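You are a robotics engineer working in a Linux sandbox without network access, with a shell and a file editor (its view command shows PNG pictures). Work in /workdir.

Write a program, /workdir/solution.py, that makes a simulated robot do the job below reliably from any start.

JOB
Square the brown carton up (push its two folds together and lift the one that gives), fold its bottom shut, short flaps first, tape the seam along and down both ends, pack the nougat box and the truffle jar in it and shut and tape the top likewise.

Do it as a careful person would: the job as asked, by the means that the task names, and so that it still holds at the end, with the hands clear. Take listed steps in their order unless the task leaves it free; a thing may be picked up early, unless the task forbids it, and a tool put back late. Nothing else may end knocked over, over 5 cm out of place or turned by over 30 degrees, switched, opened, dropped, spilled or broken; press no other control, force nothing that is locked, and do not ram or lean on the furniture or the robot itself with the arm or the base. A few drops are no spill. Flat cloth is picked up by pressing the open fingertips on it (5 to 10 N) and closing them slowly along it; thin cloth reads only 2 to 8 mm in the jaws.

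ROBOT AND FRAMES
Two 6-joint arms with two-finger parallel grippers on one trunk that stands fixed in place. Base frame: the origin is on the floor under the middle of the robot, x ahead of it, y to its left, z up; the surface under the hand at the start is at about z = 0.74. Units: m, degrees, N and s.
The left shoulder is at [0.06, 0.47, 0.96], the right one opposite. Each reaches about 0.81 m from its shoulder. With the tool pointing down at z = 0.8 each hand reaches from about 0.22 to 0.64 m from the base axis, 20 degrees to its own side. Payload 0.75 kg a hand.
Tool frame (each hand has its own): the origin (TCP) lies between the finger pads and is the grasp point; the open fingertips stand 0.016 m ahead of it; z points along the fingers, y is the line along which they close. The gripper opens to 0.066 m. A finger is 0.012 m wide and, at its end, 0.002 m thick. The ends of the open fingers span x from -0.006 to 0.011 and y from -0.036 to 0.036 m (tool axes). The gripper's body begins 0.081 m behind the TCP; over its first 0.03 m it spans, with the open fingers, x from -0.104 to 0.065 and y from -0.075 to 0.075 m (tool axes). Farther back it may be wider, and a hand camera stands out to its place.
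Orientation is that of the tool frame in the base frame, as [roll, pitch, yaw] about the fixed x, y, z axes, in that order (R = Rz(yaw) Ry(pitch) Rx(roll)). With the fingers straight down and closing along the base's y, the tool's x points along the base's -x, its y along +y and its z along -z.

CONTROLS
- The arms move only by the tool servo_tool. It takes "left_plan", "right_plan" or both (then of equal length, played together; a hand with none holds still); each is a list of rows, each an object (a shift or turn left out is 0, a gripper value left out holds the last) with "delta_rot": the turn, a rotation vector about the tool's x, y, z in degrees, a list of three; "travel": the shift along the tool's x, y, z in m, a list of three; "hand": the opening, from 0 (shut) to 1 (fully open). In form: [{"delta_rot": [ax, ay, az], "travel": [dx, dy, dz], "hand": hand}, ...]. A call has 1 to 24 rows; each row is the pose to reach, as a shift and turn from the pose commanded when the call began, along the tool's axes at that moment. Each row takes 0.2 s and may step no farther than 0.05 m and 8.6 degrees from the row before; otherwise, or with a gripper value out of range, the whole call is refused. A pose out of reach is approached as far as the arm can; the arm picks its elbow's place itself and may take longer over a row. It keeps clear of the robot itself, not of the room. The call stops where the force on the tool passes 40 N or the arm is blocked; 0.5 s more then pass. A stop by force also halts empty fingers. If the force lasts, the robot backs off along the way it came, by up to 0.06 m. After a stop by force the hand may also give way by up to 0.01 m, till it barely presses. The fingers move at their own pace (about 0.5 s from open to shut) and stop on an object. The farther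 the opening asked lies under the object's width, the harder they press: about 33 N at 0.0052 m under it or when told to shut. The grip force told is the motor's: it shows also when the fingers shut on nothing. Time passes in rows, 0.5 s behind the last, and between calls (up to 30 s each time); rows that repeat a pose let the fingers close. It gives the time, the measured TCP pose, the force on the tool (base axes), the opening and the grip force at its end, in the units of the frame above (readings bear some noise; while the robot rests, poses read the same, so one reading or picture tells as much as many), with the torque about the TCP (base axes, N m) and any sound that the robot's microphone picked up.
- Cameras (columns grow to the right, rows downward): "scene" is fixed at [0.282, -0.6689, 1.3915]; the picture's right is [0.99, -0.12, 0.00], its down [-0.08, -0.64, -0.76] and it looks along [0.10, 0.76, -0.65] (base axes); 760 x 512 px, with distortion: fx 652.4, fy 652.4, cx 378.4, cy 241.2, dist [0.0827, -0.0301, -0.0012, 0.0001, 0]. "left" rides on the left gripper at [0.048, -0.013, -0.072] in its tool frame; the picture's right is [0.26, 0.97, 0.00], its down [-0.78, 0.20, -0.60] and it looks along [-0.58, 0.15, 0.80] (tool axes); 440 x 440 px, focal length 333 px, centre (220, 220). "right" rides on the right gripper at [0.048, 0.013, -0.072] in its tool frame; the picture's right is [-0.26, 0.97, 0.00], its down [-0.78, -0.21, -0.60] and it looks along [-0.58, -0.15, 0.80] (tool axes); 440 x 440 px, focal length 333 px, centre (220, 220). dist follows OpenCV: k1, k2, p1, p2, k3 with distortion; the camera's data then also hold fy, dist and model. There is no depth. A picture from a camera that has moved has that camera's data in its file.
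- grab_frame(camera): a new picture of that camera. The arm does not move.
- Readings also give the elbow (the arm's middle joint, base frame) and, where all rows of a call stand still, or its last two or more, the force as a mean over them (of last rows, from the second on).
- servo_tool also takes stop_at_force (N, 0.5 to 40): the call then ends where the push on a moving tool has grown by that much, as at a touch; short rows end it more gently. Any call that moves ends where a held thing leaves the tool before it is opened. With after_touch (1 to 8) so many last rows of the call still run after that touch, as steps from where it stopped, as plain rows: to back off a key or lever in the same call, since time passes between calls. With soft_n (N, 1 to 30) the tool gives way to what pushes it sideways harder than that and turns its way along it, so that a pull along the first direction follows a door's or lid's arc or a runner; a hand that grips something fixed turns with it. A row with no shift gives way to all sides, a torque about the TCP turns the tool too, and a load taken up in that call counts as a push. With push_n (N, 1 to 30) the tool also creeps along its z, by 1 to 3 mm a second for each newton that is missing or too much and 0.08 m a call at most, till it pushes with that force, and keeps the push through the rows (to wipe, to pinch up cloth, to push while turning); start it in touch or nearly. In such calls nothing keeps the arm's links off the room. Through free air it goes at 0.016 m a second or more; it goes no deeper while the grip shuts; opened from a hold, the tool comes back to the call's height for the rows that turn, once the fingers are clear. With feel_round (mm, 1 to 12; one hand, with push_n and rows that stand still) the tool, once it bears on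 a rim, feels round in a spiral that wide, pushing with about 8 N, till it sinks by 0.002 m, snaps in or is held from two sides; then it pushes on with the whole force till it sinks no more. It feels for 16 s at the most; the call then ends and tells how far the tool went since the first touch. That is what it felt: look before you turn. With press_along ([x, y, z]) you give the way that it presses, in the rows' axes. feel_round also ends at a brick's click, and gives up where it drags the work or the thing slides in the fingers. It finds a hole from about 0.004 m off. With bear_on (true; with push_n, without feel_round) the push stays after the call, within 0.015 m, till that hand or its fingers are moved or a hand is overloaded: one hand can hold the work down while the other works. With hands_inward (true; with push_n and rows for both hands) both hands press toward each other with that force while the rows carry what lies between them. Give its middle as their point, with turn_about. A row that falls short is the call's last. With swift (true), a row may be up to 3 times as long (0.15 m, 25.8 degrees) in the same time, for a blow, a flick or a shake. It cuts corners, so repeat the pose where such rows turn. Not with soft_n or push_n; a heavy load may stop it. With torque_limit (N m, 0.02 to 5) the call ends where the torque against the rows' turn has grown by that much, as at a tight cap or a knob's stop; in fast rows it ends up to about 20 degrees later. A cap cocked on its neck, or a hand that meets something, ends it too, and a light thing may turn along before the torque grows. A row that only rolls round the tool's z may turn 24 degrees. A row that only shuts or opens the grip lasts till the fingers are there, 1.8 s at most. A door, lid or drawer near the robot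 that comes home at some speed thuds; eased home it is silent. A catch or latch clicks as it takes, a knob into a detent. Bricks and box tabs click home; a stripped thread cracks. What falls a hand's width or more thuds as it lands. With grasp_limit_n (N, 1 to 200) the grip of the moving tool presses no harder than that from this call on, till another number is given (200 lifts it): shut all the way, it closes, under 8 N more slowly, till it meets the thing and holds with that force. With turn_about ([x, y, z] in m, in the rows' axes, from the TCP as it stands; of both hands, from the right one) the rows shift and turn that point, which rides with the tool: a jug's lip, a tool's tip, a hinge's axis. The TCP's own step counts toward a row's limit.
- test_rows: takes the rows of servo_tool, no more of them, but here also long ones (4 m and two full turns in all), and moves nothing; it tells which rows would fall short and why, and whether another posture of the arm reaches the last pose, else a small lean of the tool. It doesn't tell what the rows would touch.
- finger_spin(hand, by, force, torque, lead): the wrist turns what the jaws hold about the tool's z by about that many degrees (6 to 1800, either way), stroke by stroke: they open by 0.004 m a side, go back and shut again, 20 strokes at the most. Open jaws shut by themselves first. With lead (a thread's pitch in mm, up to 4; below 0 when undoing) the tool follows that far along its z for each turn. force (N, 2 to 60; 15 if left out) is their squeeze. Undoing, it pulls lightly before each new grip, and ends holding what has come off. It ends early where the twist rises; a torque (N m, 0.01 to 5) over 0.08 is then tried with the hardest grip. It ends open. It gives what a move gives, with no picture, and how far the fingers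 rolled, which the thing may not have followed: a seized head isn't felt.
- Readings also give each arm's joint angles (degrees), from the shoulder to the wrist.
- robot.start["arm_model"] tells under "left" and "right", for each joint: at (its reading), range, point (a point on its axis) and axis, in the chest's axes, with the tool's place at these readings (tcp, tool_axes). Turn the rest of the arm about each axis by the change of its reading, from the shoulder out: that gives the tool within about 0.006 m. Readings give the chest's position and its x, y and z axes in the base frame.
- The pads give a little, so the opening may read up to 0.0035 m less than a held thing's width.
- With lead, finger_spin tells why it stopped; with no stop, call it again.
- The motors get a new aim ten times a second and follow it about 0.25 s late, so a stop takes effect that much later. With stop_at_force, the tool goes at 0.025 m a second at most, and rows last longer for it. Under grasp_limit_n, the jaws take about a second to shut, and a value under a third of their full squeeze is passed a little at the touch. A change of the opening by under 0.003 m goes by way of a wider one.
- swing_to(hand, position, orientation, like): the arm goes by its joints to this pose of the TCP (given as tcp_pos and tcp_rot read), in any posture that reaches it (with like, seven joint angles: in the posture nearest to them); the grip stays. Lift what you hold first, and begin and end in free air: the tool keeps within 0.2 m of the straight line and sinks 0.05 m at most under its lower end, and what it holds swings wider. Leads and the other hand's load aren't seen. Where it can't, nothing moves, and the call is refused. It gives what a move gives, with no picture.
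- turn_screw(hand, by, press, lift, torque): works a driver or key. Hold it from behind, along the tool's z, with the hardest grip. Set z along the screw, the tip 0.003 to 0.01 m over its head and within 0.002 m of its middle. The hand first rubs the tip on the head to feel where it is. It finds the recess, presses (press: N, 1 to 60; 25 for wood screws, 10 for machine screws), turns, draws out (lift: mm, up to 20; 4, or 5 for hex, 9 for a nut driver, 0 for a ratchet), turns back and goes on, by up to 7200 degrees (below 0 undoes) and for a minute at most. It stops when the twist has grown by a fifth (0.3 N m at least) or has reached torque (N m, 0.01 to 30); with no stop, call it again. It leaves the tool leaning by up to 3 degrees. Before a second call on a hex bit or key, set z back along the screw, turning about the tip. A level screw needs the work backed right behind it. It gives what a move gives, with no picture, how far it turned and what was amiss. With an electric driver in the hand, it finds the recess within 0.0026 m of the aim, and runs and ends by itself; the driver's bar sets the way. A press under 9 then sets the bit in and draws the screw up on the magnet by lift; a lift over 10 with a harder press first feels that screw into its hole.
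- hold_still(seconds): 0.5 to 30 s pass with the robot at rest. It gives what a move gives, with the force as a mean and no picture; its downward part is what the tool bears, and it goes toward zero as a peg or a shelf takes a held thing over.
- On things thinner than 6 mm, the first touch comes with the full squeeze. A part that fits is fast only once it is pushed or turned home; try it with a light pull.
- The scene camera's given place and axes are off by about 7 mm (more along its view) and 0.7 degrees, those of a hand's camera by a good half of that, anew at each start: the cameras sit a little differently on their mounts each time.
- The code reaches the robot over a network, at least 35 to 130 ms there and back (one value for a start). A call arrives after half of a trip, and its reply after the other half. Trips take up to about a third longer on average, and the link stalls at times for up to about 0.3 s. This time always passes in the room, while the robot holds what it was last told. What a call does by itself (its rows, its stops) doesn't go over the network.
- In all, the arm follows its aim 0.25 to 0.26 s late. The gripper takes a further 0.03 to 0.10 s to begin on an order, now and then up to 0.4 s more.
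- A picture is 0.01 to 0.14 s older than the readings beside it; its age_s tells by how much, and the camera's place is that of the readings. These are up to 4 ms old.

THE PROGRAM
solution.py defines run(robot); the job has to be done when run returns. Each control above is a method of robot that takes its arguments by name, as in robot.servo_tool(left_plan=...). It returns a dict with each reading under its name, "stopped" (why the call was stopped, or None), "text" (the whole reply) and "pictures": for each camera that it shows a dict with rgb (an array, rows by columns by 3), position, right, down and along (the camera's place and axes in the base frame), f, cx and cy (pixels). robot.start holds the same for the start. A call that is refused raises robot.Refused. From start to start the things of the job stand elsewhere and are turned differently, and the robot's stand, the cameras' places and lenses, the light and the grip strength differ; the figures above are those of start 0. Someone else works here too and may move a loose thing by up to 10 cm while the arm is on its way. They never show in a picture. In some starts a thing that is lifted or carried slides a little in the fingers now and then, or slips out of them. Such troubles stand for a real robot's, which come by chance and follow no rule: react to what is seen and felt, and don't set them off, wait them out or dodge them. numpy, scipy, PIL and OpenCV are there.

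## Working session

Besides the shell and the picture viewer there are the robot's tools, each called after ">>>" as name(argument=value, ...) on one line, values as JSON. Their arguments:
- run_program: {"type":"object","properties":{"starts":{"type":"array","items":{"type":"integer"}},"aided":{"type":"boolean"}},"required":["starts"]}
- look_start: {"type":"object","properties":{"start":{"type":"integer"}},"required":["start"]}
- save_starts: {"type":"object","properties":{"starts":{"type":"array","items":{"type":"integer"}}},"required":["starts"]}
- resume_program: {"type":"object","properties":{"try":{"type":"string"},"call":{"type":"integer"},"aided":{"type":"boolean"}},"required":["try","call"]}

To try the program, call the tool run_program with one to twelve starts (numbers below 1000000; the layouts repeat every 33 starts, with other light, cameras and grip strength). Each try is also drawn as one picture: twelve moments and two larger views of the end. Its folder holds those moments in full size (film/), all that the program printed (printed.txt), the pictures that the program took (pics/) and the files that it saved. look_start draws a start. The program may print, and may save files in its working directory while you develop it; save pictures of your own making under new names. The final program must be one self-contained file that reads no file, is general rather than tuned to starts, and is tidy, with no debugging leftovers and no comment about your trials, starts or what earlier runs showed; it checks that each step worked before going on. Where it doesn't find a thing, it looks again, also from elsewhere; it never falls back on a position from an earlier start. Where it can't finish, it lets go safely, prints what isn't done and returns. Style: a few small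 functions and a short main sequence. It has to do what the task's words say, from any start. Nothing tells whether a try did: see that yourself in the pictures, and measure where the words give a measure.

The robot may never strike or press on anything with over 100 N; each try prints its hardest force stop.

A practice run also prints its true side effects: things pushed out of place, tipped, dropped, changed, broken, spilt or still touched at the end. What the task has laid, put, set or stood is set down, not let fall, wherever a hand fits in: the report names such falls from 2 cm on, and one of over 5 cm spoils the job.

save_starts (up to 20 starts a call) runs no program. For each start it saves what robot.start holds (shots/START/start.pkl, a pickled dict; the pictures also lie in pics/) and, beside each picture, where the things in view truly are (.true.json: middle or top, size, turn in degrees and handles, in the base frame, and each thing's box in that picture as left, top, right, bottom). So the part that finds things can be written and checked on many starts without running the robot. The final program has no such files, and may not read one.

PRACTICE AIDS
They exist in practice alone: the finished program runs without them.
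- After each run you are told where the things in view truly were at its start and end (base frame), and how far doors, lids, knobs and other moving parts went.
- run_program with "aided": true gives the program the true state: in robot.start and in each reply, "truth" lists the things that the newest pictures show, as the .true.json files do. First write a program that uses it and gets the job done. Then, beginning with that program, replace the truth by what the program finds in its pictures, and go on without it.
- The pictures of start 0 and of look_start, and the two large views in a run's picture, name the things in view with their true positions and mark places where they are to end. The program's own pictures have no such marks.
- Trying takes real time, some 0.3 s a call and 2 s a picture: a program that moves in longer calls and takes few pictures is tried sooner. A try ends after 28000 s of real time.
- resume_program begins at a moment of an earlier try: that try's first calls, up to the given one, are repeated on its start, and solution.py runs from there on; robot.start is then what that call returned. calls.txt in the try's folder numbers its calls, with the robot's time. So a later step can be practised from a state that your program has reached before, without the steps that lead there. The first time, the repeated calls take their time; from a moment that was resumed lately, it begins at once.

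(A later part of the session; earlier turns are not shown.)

```bash
cd /workdir && wc -l part/* && cat part/1_geometry.py part/2_arm.py part/5_motion.py
```

```text
   98 part/1_geometry.py
  103 part/2_arm.py
  225 part/3_vision.py
  101 part/4_shapes.py
  135 part/5_motion.py
  166 part/6_seeing.py
  123 part/7_items.py
  233 part/8_carton.py
  133 part/9_tape.py
   53 part/9z_main.py
 1370 total
"""Square a flat carton up, tape its bottom, pack it and tape its top.

The hand cameras find every thing by fitting a solid model to its coloured outline. The flat
carton also serves to calibrate both arms. Forces come from aiming the soft joints past a contact.
Lengths are in m, angles in degrees and forces in N.
"""
from collections import namedtuple
from functools import partial
from itertools import islice, product

import cv2
import numpy as np
from scipy.spatial.transform import Rotation

X, Y, Z = np.eye(3)
TABLE = 0.74


class Trouble(Exception):
    """A step did not work."""


# ---------------------------------------------------------------- geometry

def unit(v):
    return np.asarray(v, float) / np.linalg.norm(v)


def sin(degrees):
    return np.sin(np.radians(degrees))


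def cos(degrees):
    return np.cos(np.radians(degrees))


def wrap(angle, period=360):
    return (angle + period / 2) % period - period / 2


def heading(v):
    return np.degrees(np.arctan2(v[1], v[0]))


def rot(axis, degrees=1):
    return cv2.Rodrigues(np.radians(degrees) * np.asarray(axis, float))[0]


def turn_of(R):
    return Rotation.from_matrix(R[:3, :3]).as_rotvec(degrees=True)


def axes(z, x):
    """The rotation with this z axis whose x axis is nearest to x."""
    y = unit(np.cross(z, x))
    return np.column_stack([np.cross(y, unit(z)), y, unit(z)])


def lean(out, tilt):
    """Fingers down, the hand leaning toward a level direction, its camera on that side."""
    return axes(-cos(tilt) * Z - sin(tilt) * out, cos(tilt) * out - sin(tilt) * Z)


def pose(position, R=np.eye(3)):
    T = np.eye(4)
    T[:3, :3], T[:3, 3] = R, position
    return T


def at(T, point):
    return np.asarray(point) @ T[:3, :3].T + T[:3, 3]


def moved(T, shift):
    return pose(T[:3, 3] + shift, T[:3, :3])


def placing(point, place, R):
    """The pose with this rotation that brings one of its own points to a place."""
    return pose(place - R @ point, R)


def blend(A, B, share):
    turn = turn_of(A[:3, :3].T @ B[:3, :3])
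    return pose(A[:3, 3] + share * (B - A)[:3, 3], A[:3, :3] @ rot(turn, share))


def apart(A, B):
    """Distance and angle between two poses."""
    return np.linalg.norm([(B - A)[:3, 3], turn_of(A[:3, :3].T @ B[:3, :3])], axis=1)


def between(poses, step=(0.02, 5)):
    """Poses at most one step apart along the straight pieces through these."""
    dense = [poses[0]]
    for A, B in zip(poses, poses[1:]):
        dense += [blend(A, B, s) for s in np.linspace(0, 1, 2 + int(max(apart(A, B) / step)))[1:]]
    return dense


# ---------------------------------------------------------------- arms

UPPER_ARM, FOREARM, WRIST_TO_TCP = np.array([0.06, 0, 0.3]), 0.3, 0.1997
USEFUL_RANGE = np.array([[-175, 175], [-104, 70], [18, 178], [-175, 175], [6, 126], [-175, 175]])
GIVE = np.degrees(1 / np.array([70, 250, 220, 55, 100, 15]))  # degrees per N m from outside
SAG = np.array([0, 0.131, 0.102, 0.6, 0.36, 2.5])  # degrees per N m of the arm's own weight
DRY_FRICTION = np.array([0.1, 0.278, 0.047, 0.2, 0.2, 0.19])  # degrees of lag
LOAD_FRICTION = np.array([0, 0.06, 0.092, 0, 0, 0])  # degrees of lag per N m
FINGERTIP, OPEN = 0.016 * Z, 0.066
MOUNTS = {"left": pose([0.0484, -0.0128, -0.0727], rot([-31.16, -23.965, 72.425])),
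          "right": pose([0.0484, 0.0128, -0.0727], rot([-25.675, -33.36, 100.79]))}
# Balls (x, y, z, radius) that fill the hand behind the fingers, in the tool frame.
HAND = np.array([[0, -0.055, -0.095, 0.025], [0, 0.055, -0.095, 0.025], [0.05, 0, -0.09, 0.022],
                 [-0.075, 0, -0.11, 0.033], [0, 0, -0.13, 0.045], [0, 0, -0.2, 0.045]])


class Arm:
    """One arm's kinematics, calibration and softness."""

    def __init__(self, name, side):
        self.name, self.side = name, side
        self.shoulder = np.array([0.06, 0.47 * side, 0.96])
        self.home = pose([0.3, 0.46 * side, 1.04], lean(-X, 0))
        self.offsets = np.zeros(6)  # true minus motor joint angles
        self.mount = MOUNTS[name]  # the camera in the tool frame
        self.contact = FINGERTIP  # where pushes act, in the tool frame
        self.hold(None)
        self.opening = self.gap = OPEN  # asked and measured
        self.read = self.aim = self.goal = None  # poses: by the motors, commanded, wanted
        self.push = self.lead = self.lag = self.posture = self.table_colour = None

    def hold(self, thing, weight=0, balls=((0, 0, 0, 0),)):
        """Note what the hand holds: its weight and balls that fill it, the heavy one first."""
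        self.held, self.weight, self.load = thing, weight, np.array(balls)

    def chain(self, q):
        """The tool pose, and a point and the axis of each joint."""
        frames = [rot(Z, q[0])]
        for axis, angle in zip((Y, Y, Z, Y, Z), q[1:]):
            frames.append(frames[-1] @ rot(axis, angle))
        elbow = self.shoulder + frames[1] @ UPPER_ARM
        wrist = elbow + FOREARM * frames[2][:, 2]
        points = np.array([self.shoulder, self.shoulder, elbow, wrist, wrist, wrist])
        hinges = np.array([R[:, i] for R, i in zip(frames, (2, 1, 1, 2, 1, 2))])
        return pose(wrist + WRIST_TO_TCP * frames[5][:, 2], frames[5]), points, hinges

    def joints(self, T):
        """Joint angles for a tool pose, elbow up; out of reach, those of the stretched arm."""
        wrist = at(T, -WRIST_TO_TCP * Z) - self.shoulder
        a, b, d = np.linalg.norm(UPPER_ARM), FOREARM, np.linalg.norm(wrist)
        corners = np.array([a * a + d * d - b * b, b * b + d * d - a * a]) / [2 * a * d, 2 * b * d]
        upper, fore = np.degrees(np.arccos(np.clip(corners, -1, 1)))
        tilt = heading([wrist[2], np.hypot(*wrist[:2])])
        shoulder = tilt - upper - heading(UPPER_ARM[::-2])
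        M = (rot(Z, heading(wrist)) @ rot(Y, tilt + fore)).T @ T[:3, :3]
        return np.array([heading(wrist), shoulder, tilt + fore - shoulder, heading(M[:, 2]),
                         heading([M[2, 2], np.hypot(*M[:2, 2])]), heading(M[2] * [-1, 1, 0])])

    def ease(self, poses):
        """The least room that any joint has left along a path; below 0 it cannot be followed."""
        q = np.array([self.joints(T) for T in between(poses)]) - self.offsets
        if len(q) > 1 and np.abs(np.diff(q, axis=0)).max() > 45:
            return -100
        return min((q - USEFUL_RANGE[:, 0]).min(), (USEFUL_RANGE[:, 1] - q).min())

    def tool(self):
        """Where the tool truly is."""
        return self.chain(self.joints(self.read) + self.offsets)[0]

    def balls(self, T):
        """Balls that fill the two fingertips, the rest of the hand, its load and the forearm."""
        elbow, wrist = self.chain(self.joints(T))[1][2:4]
        fingers = [[0.002, side * (self.opening / 2 + out), z, radius]
                   for out, z, radius in ((0.002, 0.01, 0.007), (0.012, -0.035, 0.018))
                   for side in (-1, 1)]
        balls = np.vstack([fingers, HAND, self.load])
        balls[:, :3] = at(T, balls[:, :3])
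        return np.vstack([balls, np.linspace(np.r_[elbow, 0.04], np.r_[wrist, 0.04], 6)])

    def facing(self, target, R, distance):
        """The tool pose that shows a point between and above the fingers."""
        return placing(at(self.mount, distance * unit([0, -0.17, 1])), target, R)

    def aim_for(self, T, push):
        """The next pose to command, so that the tool comes to T and pushes with this force."""
        q = self.joints(T)
        _, points, hinges = self.chain(q)

        def torque(point, force, count=6):
            return np.cross(hinges, point - points) @ force * (np.arange(6) < count)

        elbow, wrist = points[2:4]
        own = (torque(0.3 * self.shoulder + 0.7 * elbow, -7.8 * Z, 2)
               + torque(0.4 * elbow + 0.6 * wrist, -7.4 * Z, 3)
               + torque(at(T, -0.125 * Z), -8.8 * Z) + torque(at(T, [-0.07, 0, -0.12]), -1.2 * Z))
        outer = -torque(at(T, self.load[0, :3]), self.weight * Z) - torque(at(T, self.contact), push)
        lead = q - GIVE * outer
        self.lead, self.lag = lead, np.clip(self.lag + (lead - self.lead) / 0.1, -1, 1)
        self.goal, self.push = T, push
        friction = self.lag * (DRY_FRICTION + LOAD_FRICTION * np.abs(own + outer))
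        return self.chain(lead - SAG * own + friction - self.offsets)[0]


# ---------------------------------------------------------------- motion

class Rig:
    """Both arms, their cameras and what is known of the table."""

    def __init__(self, robot):
        self.robot, self.heard = robot, ""
        self.arms = self.left, self.right = Arm("left", 1), Arm("right", -1)
        self.dice = np.random.default_rng(0)
        self.things = {}  # shape: last known state, of all that no hand holds
        self.furniture = [block(pose(0), [0.5, 0, TABLE - 0.5], [1, 1, 0.5]),
                          block(pose(0), [0, 0, 0.5], [0.195, 1, 0.335])]
        self.furniture += [block(pose(arm.shoulder), 0, [0.07, 0.07, 0.15]) for arm in self.arms]
        self.overview = []  # the first pictures of the table
        self.site = self.gun_home = None  # where the carton is worked on; where the gun lay
        self.note(robot.start)
        self.relax()

    def note(self, reply):
        for arm in self.arms:
            R = Rotation.from_euler("xyz", reply[f"{arm.name}_tcp_rot"], degrees=True).as_matrix()
            arm.read = pose(reply[f"{arm.name}_tcp_pos"], R)
            arm.gap = reply[f"{arm.name}_finger_gap"]
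            arm.posture = reply[f"{arm.name}_joint angles"]
        self.heard += str(reply.get("heard", ""))

    def relax(self):
        """Command both hands to stay where they are, without any push."""
        for arm in self.arms:
            arm.lead, arm.lag = arm.joints(arm.tool()), np.zeros(6)
            arm.aim = arm.aim_for(arm.tool(), 0 * Z)
            angles = Rotation.from_matrix(arm.aim[:3, :3]).as_euler("xyz", degrees=True)
            self.note(self.robot.swing_to(hand=arm.name, position=arm.aim[:3, 3].tolist(),
                                          orientation=angles.tolist(), like=arm.posture))

    def move(self, paths, speed=0.1):
        """Lead arms in step through their waypoints: poses, or pairs of a pose and a push."""
        rows = {arm: [] for arm in paths}
        for stage in zip(*paths.values()):
            legs = {arm: (arm.goal, arm.push, *(way if isinstance(way, tuple) else (way, 0 * Z)))
                    for arm, way in zip(paths, stage)}
            count = 1 + int(max(max(*apart(A, B) / [0.2 * speed, 6], np.linalg.norm(b - a) / 3)
                                for A, a, B, b in legs.values()))
            for arm, (A, a, B, b) in legs.items():
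                rows[arm] += [arm.aim_for(blend(A, B, share), a + share * (b - a))
                              for share in np.linspace(0, 1, count + 1)[1:]]
        while any(rows.values()):
            self.send({arm: aims[:24] for arm, aims in rows.items()})
            rows = {arm: aims[24:] for arm, aims in rows.items()}

    def sweep(self, ways, *stages, speed=0.05):
        """Move through the waypoints that a function gives while its arguments pass these stages."""
        for first, last in zip(stages, stages[1:]):
            points = [ways(*values) for values in np.linspace(first, last, 7)[1:]]
            self.move({arm: [point[arm] for point in points] for arm in points[0]}, speed)

    def send(self, rows):
        plans = {}
        for arm, aims in rows.items():
            plans[f"{arm.name}_plan"] = [
                {"travel": step[:3, 3].tolist(), "delta_rot": turn_of(step).tolist(),
                 "hand": arm.opening / OPEN} for step in np.linalg.inv(arm.aim) @ aims]
            arm.aim = aims[-1]
        reply = self.robot.servo_tool(**plans)
        self.note(reply)
        trouble = reply["stopped"] or "out of reach" in reply["text"] and "a move fell short"
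        for arm in self.arms:
            if arm.held and arm.gap < 0.005:
                shape, state, grip = arm.held
                arm.hold(None)
                self.things[shape] = np.r_[(arm.tool() @ np.linalg.inv(grip))[:2, 3], state[2:]]
                trouble = f"the {shape.name} slipped out of the fingers"
        if trouble:
            self.relax()
            raise Trouble(trouble)

    def grip(self, arms, opening):
        for arm in arms:
            arm.opening = opening
        self.send({arm: [arm.aim] for arm in arms})

    def wait(self, seconds=0.5):
        self.note(self.robot.hold_still(seconds=seconds))

    def look(self, arms):
        self.wait()
        pictures = [self.robot.grab_frame(camera=arm.name)["pictures"][arm.name] for arm in arms]
        for arm, picture in zip(arms, pictures):
            if arm.table_colour is None:
                first = self.robot.start["pictures"][arm.name]
                arm.table_colour = table_colour([first["rgb"], picture["rgb"]])
        return [View(arm, picture) for arm, picture in zip(arms, pictures)]

    def other(self, arm):
        return self.right if arm is self.left else self.left

    def parts(self, but=None):
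        return [part for shape, state in self.things.items() if shape != but
                for part in shape.parts(state)]

    def room(self, arm, poses, tips=True):
        """For each pose, how far the arm stays from the furniture, the things and the other arm."""
        other = self.other(arm)
        own, others = np.vstack([arm.balls(T) for T in poses]), other.balls(other.goal)
        to_other = np.linalg.norm(own[:, None, :3] - others[:, :3], axis=2) - others[:, 3]
        gaps = np.minimum(to_other.min(1), distances(own[:, :3], self.furniture + self.parts()))
        return (gaps - own[:, 3]).reshape(len(poses), -1)[:, 0 if tips else 2:].min(1)

    def travel(self, arm, goal):
        """Bring a hand to a pose through free air, on a curve that strays as little as it can."""
        first, last = arm.joints(arm.goal), arm.joints(goal)
        shares = np.linspace(0, 1, 4 + int(np.abs(last - first).max() / 5))
        at_first, at_last = self.room(arm, [arm.goal, goal]) - 0.003
        needed = np.minimum(at_first + 0.1 * shares, at_last + 0.1 * (1 - shares)).clip(max=0.03)
        least_ease = min(0, arm.ease([arm.goal]), arm.ease([goal])) - 0.1
        for stray in np.linspace(0, 40, 400):
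            bow = np.outer(4 * shares * (1 - shares), stray * self.dice.normal(size=6))
            path = [arm.chain(q)[0] for q in first + np.outer(shares, last - first) + bow]
            clear = all(self.room(arm, path) > needed - stray / 3000)
            if clear and arm.ease(path) > least_ease:
                return self.move({arm: path[1:]}, 0.18)
        raise Trouble(f"the {arm.name} hand finds no free way")

    def choose(self, options):
        """Of pairs of an arm and a path, the one with most play in the joints and room at its ends."""
        def merit(option):
            arm, path = option[:2]
            return min(arm.ease(path), 10 + 700 * self.room(arm, [path[0], path[-1]], False).min(), 25)

        best = max(options, key=merit)
        if best[0].ease(best[1]) < 0:
            raise Trouble("the work is out of reach")
        return best
```

```bash
cd /workdir && cat part/9_tape.py part/9z_main.py
```

```text
# ---------------------------------------------------------------- taping

ROLLER, TAIL = 0.012, 0.047  # the roller's radius; how far the tape goes down each end


def gun_grip(state):
    """The tool's pose in the gun's frame: its place, and its turns about x, y and z."""
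    return pose(state[:3], rot([state[3], 0, state[5]]) @ lean(X, -state[4]))


def grip_seen(rig):
    """How the gun hangs in the right hand, by that hand's camera."""
    view, = rig.look([rig.right])
    held = Shape("held gun", lambda state: gun_parts(view.tool @ np.linalg.inv(gun_grip(state))),
                 (0.02, 0.001, 0.01, 1, 10, 1), 0)
    guesses = [np.array([along, 0.034, 0, 0, droop, 0])
               for along, droop in product(np.arange(-0.24, -0.17, 0.01), range(15, 60, 5))]
    state = fit([view], held, max(guesses, key=lambda guess: agreement([view], held.parts(guess))))
    if agreement([view], held.parts(state)) < 0.7:
        raise Trouble("the tape gun does not sit in the hand")
    return state


def take_gun(rig):
    arm, grip = rig.right, pose(GRIPS[GUN].point, lean(X, -15))
    watch(rig, GUN, [arm])
    close_on(rig, arm, GUN, grip)
    lift(rig, arm, GUN, pose(GRIPS[GUN].point, lean(X, -50)), 0.19)


def lay_gun_down(rig):
    """Set the drooping roller on the table, then lower the handle round it."""
    arm, state = rig.right, grip_seen(rig)
    place, foot = arm.held[1], np.array([ROLLER, 0, -0.029])
    path = [on_table(place, 0.029) @ pose(foot + rot(Y, droop) @ (state[:3] - foot), lean(X, -18))
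            for droop in np.linspace(state[4] - 18, 0, 6)]
    rig.travel(arm, moved(path[0], 0.06 * Z))
    rig.move({arm: path[:1]}, 0.06)
    arm.weight = 0
    rig.move({arm: path[1:]}, 0.05)
    let_go(rig, arm, GUN, place, 0.1)


def pressing(top, out, aside, tilt, height, force):
    """A waypoint with the open fingertips over the carton's top, so far from its middle."""
    return top @ placing(FINGERTIP + 0.008 * X, aside * out + height * Z, lean(out, tilt)), -force * Z


def hold_shut(rig, top):
    """Press both long flaps down near one end, a finger on each."""
    arm = rig.left
    rig.grip([arm], OPEN)
    come_to(rig, {arm: pressing(top, -X, 0.05, 55, 0.06, 0)})
    for angle in range(50, 91, 10):
        arm.opening = WIDTH + BOARD - 0.108 * sin(angle)
        rig.move({arm: [pressing(top, -X, 0.05, 55, 0.054 * cos(angle), 0.3 * (angle - 40))]}, 0.04)
    rig.move({arm: [(arm.goal, -20 * Z)]})


def hold_aside(rig, top):
    """Leave the seam free and hold the carton down beside it."""
    arm = rig.left
    rig.move({arm: [arm.goal, moved(arm.goal, 0.05 * Z)]})
    rig.grip([arm], OPEN)
    rig.travel(arm, pressing(top, Y, 0.08, 50, 0.07, 0)[0])
    rig.move({arm: [pressing(top, Y, 0.058, 50, *stage) for stage in ((0.02, 0), (0, 0), (0, 20))]}, 0.05)


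def draw_tape(rig, top):
    """Roll the tape up the far end, along the seam and down the near end, and cut it there."""
    arm, grip = rig.right, gun_grip(grip_seen(rig))
    end = LENGTH / 2 + BOARD + ROLLER

    def way(x, z, slope, push_x=0, push_z=0):
        return top @ pose([x, 0, z], rot(Y, slope) @ rot(X, 90)) @ grip, top[:3, :3] @ [push_x, 0, push_z]

    def roll(*stages):
        rig.move({arm: [way(*stage) for stage in stages]}, 0.04)

    rig.travel(arm, moved(way(end + 0.03, -TAIL, 85)[0], -0.1 * top[:3, 1]))
    grip = gun_grip(grip_seen(rig))
    arm.contact = np.linalg.inv(grip)[:3, 3]
    hold_shut(rig, top)
    rig.heard = ""
    for force in (7.5, 9, 11):
        if "rip" not in rig.heard:
            roll((end + 0.025, -TAIL, 92), (end + 0.003, -TAIL, 99), (end, -TAIL, 99, -force),
                 (end, -0.009, 99, -force), (end, -0.006, 98))
    roll((end, 0.014, 92), (0.087, 0.015, 80), (0.084, ROLLER, 76, -1, -6), (0.03, ROLLER, 70, -1, -6))
    hold_aside(rig, top)
    roll((-0.04, ROLLER, 55, -1, -6), (-0.088, ROLLER, 40, -1, -6), (-0.1, 0.013, 38),
         (-end - 0.003, ROLLER, 35), (-end - 0.002, -0.01, 35), (-end, -0.013, 35, 6.5),
         (-end, -TAIL, 35, 6.5, -1), (-end, -TAIL, 46, 6), (-end, -TAIL, 56, 4), (-end - 0.03, -TAIL, 56))
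    roll((-end - 0.03, 0.06, 56))
    arm.contact = FINGERTIP
    rig.move({rig.left: [rig.left.goal, moved(rig.left.goal, 0.08 * Z + 0.04 * top[:3, 1])]})


def shows_tape(view, points, across):
    """At which of these points a strip is warmer in colour than the card on both sides of it."""
    rgb = cv2.blur(view.rgb, (5, 5)) + 4
    pixels = view.pixels(points + np.outer([-0.01, 0.01, -0.045, 0.045], across)[:, None])
    warmth = cv2.remap(np.log(rgb[..., 0] / rgb[..., 2]), np.float32(pixels), None, cv2.INTER_LINEAR)
    return warmth[:2].min(0) - warmth[2:].max(0) > 0.08


def check_tape(rig):
    """Look at the seam and at both ends."""
    state = watch(rig, CARTON, rig.arms)
    ends, across, covered = hinges(rig, state, 1), on_table(state)[:3, 1], False
    seam = np.linspace(*[hinge.middle + 0.005 * Z for hinge in ends.values()], 14)[1:-1]
    for arm, (_, edge, out) in ends.items():
        poses = islice(viewpoints(rig, arm, edge, 0.22), 60)
        rig.travel(arm, max(poses, key=lambda T: unit((T @ arm.mount)[:3, 3] - edge) @ out))
        view, = rig.look([arm])
        rig.travel(arm, arm.home)
        covered |= shows_tape(view, seam, across)
        if shows_tape(view, edge - np.outer([0.008, 0.016, 0.024], Z), across).mean() < 1:
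            raise Trouble("the tape does not go down an end")
    if covered.mean() < 0.8:
        raise Trouble("the tape does not cover the seam")


def tape(rig):
    state = watch(rig, CARTON, rig.arms)
    take_gun(rig)
    draw_tape(rig, carton_pose(state) @ pose(0.052 * Z))
    rig.things[CARTON][UPPER:] = 90
    rig.travel(rig.left, rig.left.home)
    lay_gun_down(rig)
    check_tape(rig)


# ---------------------------------------------------------------- the job

TRIES = 4
STEPS = [("finding the things", survey), ("moving the tape gun aside", ready_gun),
         ("moving the truffle jar aside", partial(put_aside, shape=JAR)),
         ("moving the nougat box aside", partial(put_aside, shape=NOUGAT)), ("lining up", line_up),
         ("squaring the carton", square), ("standing it up", stand_up),
         ("folding the short bottom flaps", fold_short_flaps), ("turning the carton", turn_for_taping),
         ("folding the long bottom flaps", fold_long_flaps), ("taping the bottom", tape),
         ("turning the carton over", turn_over), ("spreading the long flaps", spread_flaps),
         ("packing the nougat box", partial(pack, shape=NOUGAT)),
         ("packing the truffle jar", partial(pack, shape=JAR)),
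         ("folding the short top flaps", fold_short_flaps),
         ("folding the long top flaps", fold_long_flaps), ("taping the top", tape),
         ("putting the tape gun back", tidy_up)]


def back_off(rig):
    """Take the hands off the work and put back what they hold."""
    rig.relax()
    for arm in rig.arms:
        arm.contact = FINGERTIP
        if not arm.held:
            rig.grip([arm], min(OPEN, arm.gap + 0.012))
        rig.move({arm: [moved(arm.goal, 0.03 * Z - 0.04 * arm.goal[:3, 2])]}, 0.05)
    for arm in rig.arms:
        if arm.held and arm.held[0] == GUN:
            lay_gun_down(rig)
        elif arm.held:
            set_down(rig, arm, arm.held[1], on_table(arm.held[1]) @ arm.held[2])
        rig.travel(arm, arm.home)


def attempt(rig, name, step):
    for count in range(TRIES):
        try:
            if count:
                back_off(rig)
            step(rig)
            return True
        except (Trouble, rig.robot.Refused) as trouble:
            print(f"While {name}: {trouble}.")
    return False


def run(robot):
    rig = Rig(robot)
    for i, (name, step) in enumerate(STEPS):
        if not attempt(rig, name, step):
            print("Not done:", ", ".join(name for name, _ in STEPS[i:]))
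            break
```

```bash
cd /workdir && cat part/3_vision.py part/4_shapes.py part/6_seeing.py
```

```text
# ---------------------------------------------------------------- vision

BLUE, GREY, WALL, CARD, FLOOR, TAPE, YELLOW, RED, GREEN, DARK = range(10)
TINTS = [(BLUE, 0, 0), (GREY, 0.14, 0.17), (WALL, 0.19, 0.27), (CARD, 0.3, 0.39),
         (CARD, 0.35, 0.47), (FLOOR, 0.45, 0.29), (TAPE, 0.48, 0.62), (TAPE, 0.47, 0.9),
         (YELLOW, 0.2, 0.54), (YELLOW, 0.15, 0.42), (RED, 0.75, 0.17), (RED, 1.1, 0.25),
         (GREEN, 0.05, 0.8)]  # log(red / green) and log(green / blue), taken from the table's

# A block or a round post: its frame maps the cube from -1 to 1 onto it.
Part = namedtuple("Part", "frame colour round", defaults=[False])
# The model of a thing: its parts as a function of its state (x, y, heading and more), how far
# each number of the state may vary, and the turn after which the thing looks the same.
Shape = namedtuple("Shape", "name parts spread period")


def table_colour(pictures):
    """The logarithm of the table's colour: the bluest large area that these pictures show."""
    logs = np.log(np.concatenate([cv2.blur(rgb, (4, 4))[::4, ::4] for rgb in pictures]) + 4.0)
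    logs = logs[logs.mean(2) > np.percentile(logs.mean(2), 75) - 0.55]
    warmth = logs[:, 0] - logs[:, 2]
    return np.median(logs[warmth < np.percentile(warmth, 10) + 0.15], axis=0)


def colours_of(rgb, table):
    logs = np.log(cv2.GaussianBlur(rgb, (0, 0), 0.8) + 4.0) - table
    tints = np.array(TINTS)
    gaps = np.linalg.norm(-np.diff(logs)[:, :, None] - tints[:, 1:], axis=3)
    colours = tints[gaps.argmin(2), 0].astype(np.uint8)
    dim = np.where(np.isin(colours, (GREY, WALL)), -0.3, -1.0)
    colours[logs.max(2) < dim] = DARK
    for u, v in map(np.transpose, patches(~np.isin(colours, (BLUE, DARK)))):
        if np.mean(colours[v, u] == RED) > 0.45 and np.mean(colours[v, u] == TAPE) < 0.03:
            colours[v, u] = RED  # the print on a red thing counts as red
    return colours


class View:
    """A hand camera's picture, with the colour class of each pixel."""

    def __init__(self, arm, picture):
        self.arm, self.motors = arm, arm.joints(arm.read)
        self.rgb = np.float32(picture["rgb"])
        self.colours = colours_of(self.rgb, arm.table_colour)
        self.focal, self.centre = picture["f"], np.array([picture["cx"], picture["cy"]]) - 0.5
        self.place()

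    def place(self):
        """Work out, by the arm's present calibration, where the picture was taken."""
        self.tool = self.arm.chain(self.motors + self.arm.offsets)[0]
        self.camera = self.tool @ self.arm.mount

    def pixels(self, points):
        local = (points - self.camera[:3, 3]) @ self.camera[:3, :3]
        return self.focal * local[..., :2] / np.maximum(local[..., 2:], 0.01) + self.centre

    def rays(self, pixels):
        return (pixels - self.centre) / self.focal @ self.camera[:3, :2].T + self.camera[:3, 2]

    def on_level(self, pixels, height):
        rays, eye = self.rays(pixels), self.camera[:3, 3]
        return eye + rays * (height - eye[2]) / np.minimum(rays[..., 2:], -0.01)

    def colour(self, pixels):
        u, v = np.moveaxis(np.rint(pixels).astype(int) + 1, -1, 0)
        framed = np.pad(self.colours, 1, constant_values=DARK)
        return framed[v.clip(0, len(framed) - 1), u.clip(0, len(framed.T) - 1)]

    def cast(self, parts, pixels):
        """Depth and colour of the nearest part behind each pixel; colour -1 where there is none."""
        depth, colour = np.full(len(pixels), np.inf), np.full(len(pixels), -1)
        for part in parts:
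            inverse = np.linalg.inv(part.frame)
            eye, ray = at(inverse, self.camera[:3, 3]), self.rays(pixels) @ inverse[:3, :3].T + 1e-9
            near, far = np.sort([(-1 - eye) / ray, (1 - eye) / ray], axis=0)
            near, far = near.max(1), far.min(1)
            if part.round:
                a, b = (ray[:, :2] ** 2).sum(1), ray[:, :2] @ eye[:2]
                root = np.sqrt(np.maximum(b * b - a * (eye[:2] @ eye[:2] - 1), 0))
                near, far = np.maximum(near, (-b - root) / a), np.minimum(far, (root - b) / a)
            hit = (0 < near) & (near < far) & (near < depth)
            depth[hit], colour[hit] = near[hit], part.colour
        return depth, colour


def rim(part, eye):
    """Points on a part's edges and the edges' directions there, in its own frame."""
    steps = np.linspace(-0.9, 0.9, 10)
    if part.round:
        ring = np.array([[cos(a), sin(a), 0] for a in range(0, 360, 10)])
        eye = at(np.linalg.inv(part.frame), eye) * [1, 1, 0]
        graze = np.degrees(np.arccos(min(1, 1 / np.linalg.norm(eye))))
        pairs = [(p + end * Z, np.cross(Z, p)) for p in ring for end in (-1, 1)]
        pairs += [(rot(Z, a) @ unit(eye) + s * Z, Z) for a in (-graze, graze) for s in steps]
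    else:
        pairs = [(np.roll([s, a, b], i), np.roll(X, i))
                 for i in range(3) if np.linalg.norm(part.frame[:3, i]) > 0.004
                 for s, a, b in product(steps, (-1, 1), (-1, 1))]
    return np.array(pairs).swapaxes(0, 1)


def outline(view, parts):
    """Where the model's colour should end in a view: part, point on it, pixel, outward normal."""
    rims = [rim(part, view.camera[:3, 3]) for part in parts]
    index = np.repeat(np.arange(len(parts)), [len(r[0]) for r in rims])
    local, along = np.concatenate(rims, axis=1)
    points = on_parts(parts, index, local)
    pixels = view.pixels(points)
    normal = (view.pixels(on_parts(parts, index, local + 0.01 * along)) - pixels)[:, ::-1] * [1, -1]
    normal /= np.linalg.norm(normal, axis=1)[:, None] + 1e-9
    own = np.array([part.colour for part in parts])[index]
    same = [view.cast(parts, pixels + step * normal)[1] == own for step in (-4, -0.3, 0.3, 4)]
    normal[same[2]] *= -1
    depth = (points - view.camera[:3, 3]) @ view.camera[:3, 2]
    seen = (depth > 0.02) & (view.cast(parts, pixels)[0] > depth - 0.003)
    keep = seen & (same[0] == same[1]) & (same[1] != same[2]) & (same[2] == same[3])
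    return index[keep], local[keep], pixels[keep], normal[keep]


def on_parts(parts, index, local):
    frames = np.array([part.frame for part in parts])[index]
    return np.einsum("nij,nj->ni", frames[:, :3, :3], local) + frames[:, :3, 3]


def match(view, parts, reach):
    """The outline, each pixel moved by up to reach onto the edge that the picture shows."""
    index, local, pixels, normal = outline(view, parts)
    steps = np.arange(-reach - 4, reach + 5)
    colours = view.colour(pixels[:, None] + steps[:, None] * normal[:, None])
    inside = colours == np.array([part.colour for part in parts])[index, None]
    outside = ~inside & (colours != DARK)
    edges = inside[:, 1:-7] & inside[:, 2:-6] & inside[:, 3:-5] & ~inside[:, 4:-4]
    edges &= outside[:, 7:-1] & outside[:, 8:]
    nearest = np.where(edges, np.abs(steps[4:-4]), np.inf).argmin(1)
    keep = edges.any(1)
    pixels = pixels + (steps[4:-4][nearest, None] - 0.5) * normal
    index, local, pixels, normal = index[keep], local[keep], pixels[keep], normal[keep]
    if keep.any():
        line = np.float32(pixels[:, None] + np.linspace(-3, 3, 13)[:, None] * normal[:, None])
        rgb = cv2.remap(view.rgb, line[..., 0], line[..., 1], cv2.INTER_LINEAR)
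        rgb -= rgb[:, -1:]
        share = (rgb * rgb[:, :1]).sum(2) / ((rgb[:, :1] ** 2).sum(2) + 1)
        pixels = pixels + (share.clip(0, 1).sum(1)[:, None] - 6.5) / 2 * normal
    return index, local, pixels, normal


def misfit(view, parts, matches):
    index, local, pixels, normal = matches
    return ((view.pixels(on_parts(parts, index, local)) - pixels) * normal).sum(1)


def solve(residuals, x, noise, rounds):
    """Least squares that heeds outliers little; each unknown is expected within 1 of 0."""
    for _ in range(rounds):
        r = residuals(x)
        slopes = np.array([(residuals(x + 1e-3 * e) - r) / 1e-3 for e in np.eye(len(x))])
        weighted = slopes / (max(noise, 2 * np.median(np.abs(np.r_[r, 0]))) ** 2 + r ** 2)
        x = x - np.linalg.solve(weighted @ slopes.T + np.eye(len(x)), weighted @ r + x)
    return x


def fit(views, shape, guess, reaches=(24, 12, 6, 3)):
    """The state near a guess in which the shape's outline lies best on the pictures' edges."""
    spread = np.array(shape.spread, float)
    free = np.diag(spread)[spread > 0]
    change = np.zeros(len(free))
    for reach in reaches:
        matches = [match(view, shape.parts(guess + change @ free), reach) for view in views]

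        def residuals(trial):
            parts = shape.parts(guess + trial @ free)
            return np.concatenate([misfit(v, parts, m) for v, m in zip(views, matches)])

        change = solve(residuals, change, reach / 4, 2)
    return guess + change @ free


def agreement(views, parts):
    """How well the parts' area and that of their colours overlap in the pictures, from 0 to 1."""
    both = either = 0
    for view in views:
        grid = np.mgrid[1:len(view.colours.T):3, 1:len(view.colours):3].T
        shown = view.colour(grid)
        hues = [part.colour for part in parts if part.colour != DARK]
        model = np.isin(view.cast(parts, grid.reshape(-1, 2))[1].reshape(shown.shape), hues)
        near = cv2.dilate(np.uint8(model), np.ones((13, 13))) > 0
        alike = np.isin(shown, hues + [TAPE] * (CARD in hues))
        both += (model & alike).sum()
        missed = model & ~alike & (shown != DARK)
        either += (near & alike).sum() + np.where(shown == BLUE, 1, 0.5)[missed].sum()
    return both / (either + 3)


def patches(mask):
    """The pixels of each of a mask's patches, the largest first."""
    mask = cv2.morphologyEx(np.uint8(mask), cv2.MORPH_OPEN, np.ones((3, 3)))
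    _, labels, stats, _ = cv2.connectedComponentsWithStats(mask)
    areas = stats[1:, cv2.CC_STAT_AREA]
    return [np.argwhere(labels == i + 1)[:, ::-1] for i in np.argsort(-areas) if areas[i] > 200]


def locate(views, shape, guess, others=()):
    """A thing's state and its agreement; failing the guess, each patch of its colour is tried."""
    def score(state, views=views):
        parts = shape.parts(state)
        x, y, z = middle_of(parts)
        possible = 0.15 < x < 0.8 and abs(y) < 0.8 and np.all(distances([[x, y, z]], others) > 0.015)
        return possible and agreement(views, parts)

    def onto(view, patch, turn):
        parts = shape.parts(np.r_[0, 0, guess[2] + turn, guess[3:]])
        middle = middle_of([part for part in parts if part.colour == parts[0].colour])
        spot = view.on_level(patch.mean(0), middle[2]) - middle
        trial = np.r_[spot[:2], guess[2] + turn, guess[3:]]
        return score(trial, [view]), list(trial)

    state = fit(views, shape, guess)
    if score(state) < 0.88:
        turns, colour = range(-shape.period // 2, shape.period // 2, 20), shape.parts(guess)[0].colour
        trials = sorted(max(onto(view, patch, turn) for turn in turns)
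                        for view in views for patch in patches(view.colours == colour)[:3])
        state = max([state] + [fit(views, shape, fit(views, shape, np.array(trial), (60, 40)))
                               for merit, trial in trials[-3:] if merit], key=score)
    return state, score(state)


# ---------------------------------------------------------------- the things

LENGTH, WIDTH, FLAP, BOARD = 0.2, 0.14, 0.071, 0.003
ROLL, CORNER, LOWER, UPPER = 3, 4, 5, 6  # places in the carton's state; four flaps from UPPER on
# middle, direction along it, outward normal, half length and half height, in the carton's frame
Wall = namedtuple("Wall", "middle along out length height")


def block(T, centre, half, colour=DARK, round=False):
    return Part(T @ pose(centre, np.diag(half)), colour, round)


def distances(points, parts):
    """How far each point is from the nearest of the parts."""
    nearest = np.inf
    for part in parts:
        local = np.abs(at(np.linalg.inv(part.frame), points))
        if part.round:
            local[:, 0], local[:, 1] = np.hypot(local[:, 0], local[:, 1]), 0
        beyond = np.maximum(local - 1, 0) * np.linalg.norm(part.frame[:3, :3], axis=0)
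        nearest = np.minimum(nearest, np.linalg.norm(beyond, axis=1))
    return nearest


def middle_of(parts):
    return np.mean([part.frame[:3, 3] for part in parts], axis=0)


def on_table(state, height=0, R=np.eye(3)):
    return pose([state[0], state[1], TABLE + height], rot(Z, state[2]) @ R)


def walls(corner):
    """The four walls at this corner angle, a long one first. The carton's x is along its seam."""
    across = WIDTH / 2 * rot(Z, corner) @ X
    posts = [a * LENGTH / 2 * X + b * across for a, b in ((-1, -1), (1, -1), (1, 1), (-1, 1))]
    result = []
    for a, b, height in zip(posts, posts[1:] + posts[:1], (0.0505, 0.047) * 2):
        along = unit(b - a)
        out = along[[1, 0, 2]] * [1, -1, 0]
        result.append(Wall((a + b + BOARD * out) / 2, along, out, (b - a) @ along / 2, height))
    return result


def panels(T, corner, lower=0, upper=(0, 0, 0, 0)):
    """The carton's walls and flaps. A flap's angle is 0 when straight and 90 when shut."""
    parts = []
    for wall, fold in zip(walls(corner), upper):
        W = T @ pose(wall.middle, np.column_stack([wall.along, -wall.out, Z]))
        parts.append(block(W, 0, [wall.length, BOARD / 2, wall.height], CARD))
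        for end, angle in ((1, fold), (-1, lower)):
            hinge = W @ pose(end * wall.height * Z, rot(X, -end * angle))
            half = [wall.length - BOARD, BOARD / 2, FLAP / 2]
            parts.append(block(hinge, end * FLAP / 2 * Z, half, CARD))
    return parts


def flat_parts(state):
    """The state ends with a tilt and a rise that take up an uncalibrated camera's error."""
    return panels(on_table(state, 0.006 + state[5], rot([*state[3:5], 0]) @ rot(X, 90)), 2.4)


def carton_pose(state, pitch=0):
    """The carton's middle and axes as it rests on the table."""
    R = rot(Y, pitch) @ rot(X, state[ROLL])
    heights = [part.frame[2] for part in
               panels(pose(0, R), state[CORNER], state[LOWER], state[UPPER:].clip(0))]
    return on_table(state, max(np.abs(row[:3]).sum() - row[3] for row in heights), R)


def carton_parts(state):
    return panels(carton_pose(state), state[CORNER], state[LOWER], state[UPPER:])


def nougat_parts(state):
    """The state ends with the height of what it stands on."""
    return [block(on_table(state, state[3]), 0.017 * Z, [0.065, 0.025, 0.017], RED)]


def jar_parts(state):
    """The state ends with the height of what it stands on."""
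    T = on_table(state, state[3])
    return [block(T, 0.066 * Z, [0.0235, 0.0235, 0.006], YELLOW, True),
            block(T, 0.027 * Z, [0.026, 0.026, 0.027], DARK, True)]


def gun_parts(T):
    """Tape roll, hub, handle and roller. The origin is in the roller; x points from the handle."""
    return [block(T, [-0.104, 0.06, 0], [0.055, 0.055, 0.024], TAPE, True),
            block(T, [-0.104, 0.06, 0], [0.038, 0.038, 0.025], RED, True),
            block(T, [-0.2285, 0.034, 0], [0.066, 0.0105, 0.0135], RED),
            block(T, 0, [0.012, 0.012, 0.026], DARK, True)]


FLAT = Shape("flat carton", flat_parts, (0.03, 0.03, 10, 0, 0, 0), 180)
CARTON = Shape("carton", carton_parts, (0.03, 0.03, 10, 0, 4, 0, 8, 8, 8, 8), 180)
NOUGAT = Shape("nougat box", nougat_parts, (0.03, 0.03, 10, 0), 180)
JAR = Shape("truffle jar", jar_parts, (0.03, 0.03, 0, 0), 20)
GUN = Shape("tape gun", lambda state: gun_parts(on_table(state, 0.029)), (0.03, 0.03, 10), 360)


# ---------------------------------------------------------------- finding and calibrating

def viewpoints(rig, arm, target, nearest=0.3):
    """Varied tool poses, in reach and in free air, from which the hand's camera sees a point."""
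    farthest = 0.44 if rig.site is None else 0.6
    for R in Rotation.random(20000, rig.dice).as_matrix():
        T = arm.facing(target, R, nearest * rig.dice.uniform(1, 1.4))
        steep = (T @ arm.mount)[2, 2] < -0.62 and T[2, 3] > TABLE + 0.19
        if steep and 0.2 < T[0, 3] < farthest and arm.ease([T]) > 12 and rig.room(arm, [T])[0] > 0.06:
            yield T


def with_best_flaps(views, state):
    """The carton's state with each upper flap at the angle that suits the pictures best."""
    for i in range(UPPER, len(state)):
        trials = [np.r_[state[:i], angle, state[i + 1:]] for angle in (state[i], *range(-90, 91, 15))]
        state = max(trials, key=lambda trial: agreement(views, carton_parts(trial))
                    - 0.004 * (trial[i] != state[i]))
    return state


def find(rig, shape, arms):
    """Where a thing is, seen from where these hands are or, failing that, from elsewhere."""
    guess = rig.things[shape]
    for stray in (0, 0.05, 0.1, 0.1, 0.15, None):
        views = rig.look(arms)
        state, score = locate(views, shape, guess, rig.parts(but=shape) * (shape != CARTON))
        if shape == CARTON and state[ROLL] == 0:
            state, score = locate(views, shape, with_best_flaps(views, state))
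        if score > 0.8:
            rig.things[shape] = state
            return state
        for arm in arms if stray is not None else ():
            target = middle_of(shape.parts(guess)) + rot(Z, rig.dice.uniform(0, 360)) @ X * stray
            rig.travel(arm, next(viewpoints(rig, arm, target), arm.home))
    raise Trouble(f"the {shape.name} is not to be seen as it should be")


def watch(rig, shape, arms):
    """Find a thing from above and from each hand's own side."""
    target = middle_of(shape.parts(rig.things[shape]))
    for arm in arms:
        poses = [arm.facing(target, lean(unit([-back, arm.side, 0]), tilt), 0.39)
                 for tilt, back in product((15, 25, 5), (0.2, 1, 5))]
        free = (T for T in poses if arm.ease([T]) > 5 and rig.room(arm, [T])[0] > 0.04)
        rig.travel(arm, next(free, arm.home))
    rig.grip(arms, OPEN)
    return find(rig, shape, arms)


def recheck(rig, shape, arms, play=0.012):
    """A last look before the hands close in, since someone may have moved the thing."""
    before, goal = on_table(rig.things[shape]), arms[0].goal
    now = on_table(find(rig, shape, arms))
    if any(apart(before, now) > [play, 12]) or arms[0].goal is not goal:
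        raise Trouble(f"the {shape.name} is no longer where it was")


def glance(rig, arms):
    """The same for the opened carton, which fills much of the picture from near by."""
    views, before = rig.look(arms), rig.things[CARTON]
    now = fit(views, CARTON._replace(spread=(0.03, 0.03, 10, *[0] * 7)), before)
    print("glance", np.round(1000 * (now - before)[:2]), round(now[2] - before[2], 1), round(agreement(views, carton_parts(before)), 2), round(agreement(views, carton_parts(now)), 2))


def fingertips(views):
    """The pixels of the open fingers' near corners: the tips of what is dark in every view."""
    dark = np.uint8(np.mean([view.colours == DARK for view in views], axis=0) > 0.7)
    fingers = sorted(patches(dark)[:2], key=lambda patch: patch[:, 0].mean())
    return np.array([patch[np.argmax(patch @ [inward, -1])]
                     for patch, inward in zip(fingers, (0.5, -0.5))])


def adjust(rig, views, states):
    """Fit both arms' joint offsets and camera mounts so that all views show the same carton."""
    matches = [match(view, flat_parts(state), 3) for view, state in zip(views, states)]
    tips = {arm: fingertips([view for view in views if view.arm is arm]) for arm in rig.arms}
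    corners = np.array([[0.008, -0.0342, 0.016], [0.008, 0.0342, 0.016]])

    def residuals(x):
        rig.things[FLAT] = np.r_[states[0][:3] + x[:3] * FLAT.spread[:3], 0, 0, 0]
        for arm, own in zip(rig.arms, x[3:].reshape(2, 12)):
            arm.offsets = own[:6] * [2, 1, 1, 4, 3, 5]
            arm.mount = MOUNTS[arm.name] @ pose(0.004 * own[6:9], rot(own[9:], 0.3))
        parts, errors = flat_parts(rig.things[FLAT]), []
        for view, matched in zip(views, matches):
            view.place()
            errors += [misfit(view, parts, matched),
                       (view.pixels(at(view.tool, corners)) - tips[view.arm]).ravel() / 2]
        return np.concatenate(errors)

    residuals(solve(residuals, np.zeros(27), 1.5, 7))


def calibrate(rig):
    """Picture the flat carton from many sides and learn each arm's errors; gives the views."""
    loose = FLAT._replace(spread=(0.03, 0.03, 10, 5, 5, 0.02))
    views, states, state = [], [], np.array([0.4, 0, -90, 0, 0, 0])
    for arm in rig.arms:
        rig.travel(arm, arm.facing(on_table(state)[:3, 3], lean(arm.side * Y, 0), 0.42))
        state = locate(rig.look([arm]), loose, state * [1, 1, 1, 0, 0, 0])[0]
        poses = list(islice(viewpoints(rig, arm, on_table(state)[:3, 3]), 12))
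        while poses:
            poses.sort(key=lambda T: -np.abs(arm.joints(T) - arm.joints(arm.goal)).max())
            rig.travel(arm, poses.pop())
            view, = rig.look([arm])
            seen, score = locate([view], loose, state * [1, 1, 1, 0, 0, 0])
            if score > 0.9:
                views, states, state = views + [view], states + [seen], seen
        rig.travel(arm, arm.home)
        if sum(view.arm is arm for view in views) < 8:
            raise Trouble("the flat carton is not to be seen")
    adjust(rig, views, states)
    rig.relax()
    if min(agreement([view], flat_parts(rig.things[FLAT])) for view in views) < 0.92:
        raise Trouble("the views of the flat carton disagree")
    return views


def slot_contrast(views, state):
    """The usual contrast where the dark slots between the flat carton's upper flaps should be."""
    across = at(on_table(state, 0.01), np.linspace([[-0.036, -0.09, 0], [-0.036, 0.09, 0]],
                                                   [[-0.024, -0.09, 0], [-0.024, 0.09, 0]], 13))
    lines = [cv2.remap(view.rgb, np.float32(view.pixels(across)), None, cv2.INTER_LINEAR)
             for view in views]
    return np.median(np.ptp(lines, axis=1))


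def is_table(rig, points):
    """Which of these points the first pictures show to be bare table."""
    return sum(view.colour(view.pixels(points)) == BLUE for view in rig.overview) > 0


def survey(rig):
    """Calibrate, find the four things and choose the place to work at."""
    rig.things = {}
    for arm in rig.arms:
        rig.travel(arm, arm.home)
    rig.overview = calibrate(rig)
    flat = rig.things[FLAT]
    flat[2] += max((0, 180), key=lambda turn: slot_contrast(rig.overview, flat[:3] + turn * Z))
    for x, y in ((0.36, 0.25), (0.52, 0.3), (0.5, 0.55), (0.38, 0.55)):
        for arm in rig.arms:
            target = np.array([x, arm.side * y, TABLE]) + rig.dice.uniform(-0.02, 0.02, 3)
            rig.travel(arm, arm.facing(target, lean(-X, 0), 0.42))
        rig.overview += rig.look(rig.arms)
    for shape in (GUN, NOUGAT, JAR):
        rig.things[shape], score = locate(rig.overview, shape, np.zeros(len(shape.spread)), rig.parts())
        if score < 0.6:
            raise Trouble(f"the {shape.name} is not to be seen")
    rig.gun_home = rig.things[GUN]
    choose_site(rig)


def choose_site(rig):
    """Work as near as the table's front edge allows, and keep off what stands at its back."""
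    depths = np.arange(0.15, 0.8, 0.005)
    lines = [np.linspace([x, -0.15, TABLE], [x, 0.15, TABLE], 7) for x in depths]
    free = [all(is_table(rig, line) | (distances(line, rig.parts()) < 0.02)) for line in lines]
    bounds = np.r_[0, depths[~np.array(free)], 1]
    beyond = np.searchsorted(bounds, rig.things[FLAT][0])
    rig.site = np.array([max(0.36, bounds[beyond - 1] + 0.09), -0.02])
    rig.furniture.append(block(pose([bounds[beyond], 0, TABLE], rot(Y, 30)), 0.15 * (X + Z),
                               [0.15, 0.3, 0.17]))
```

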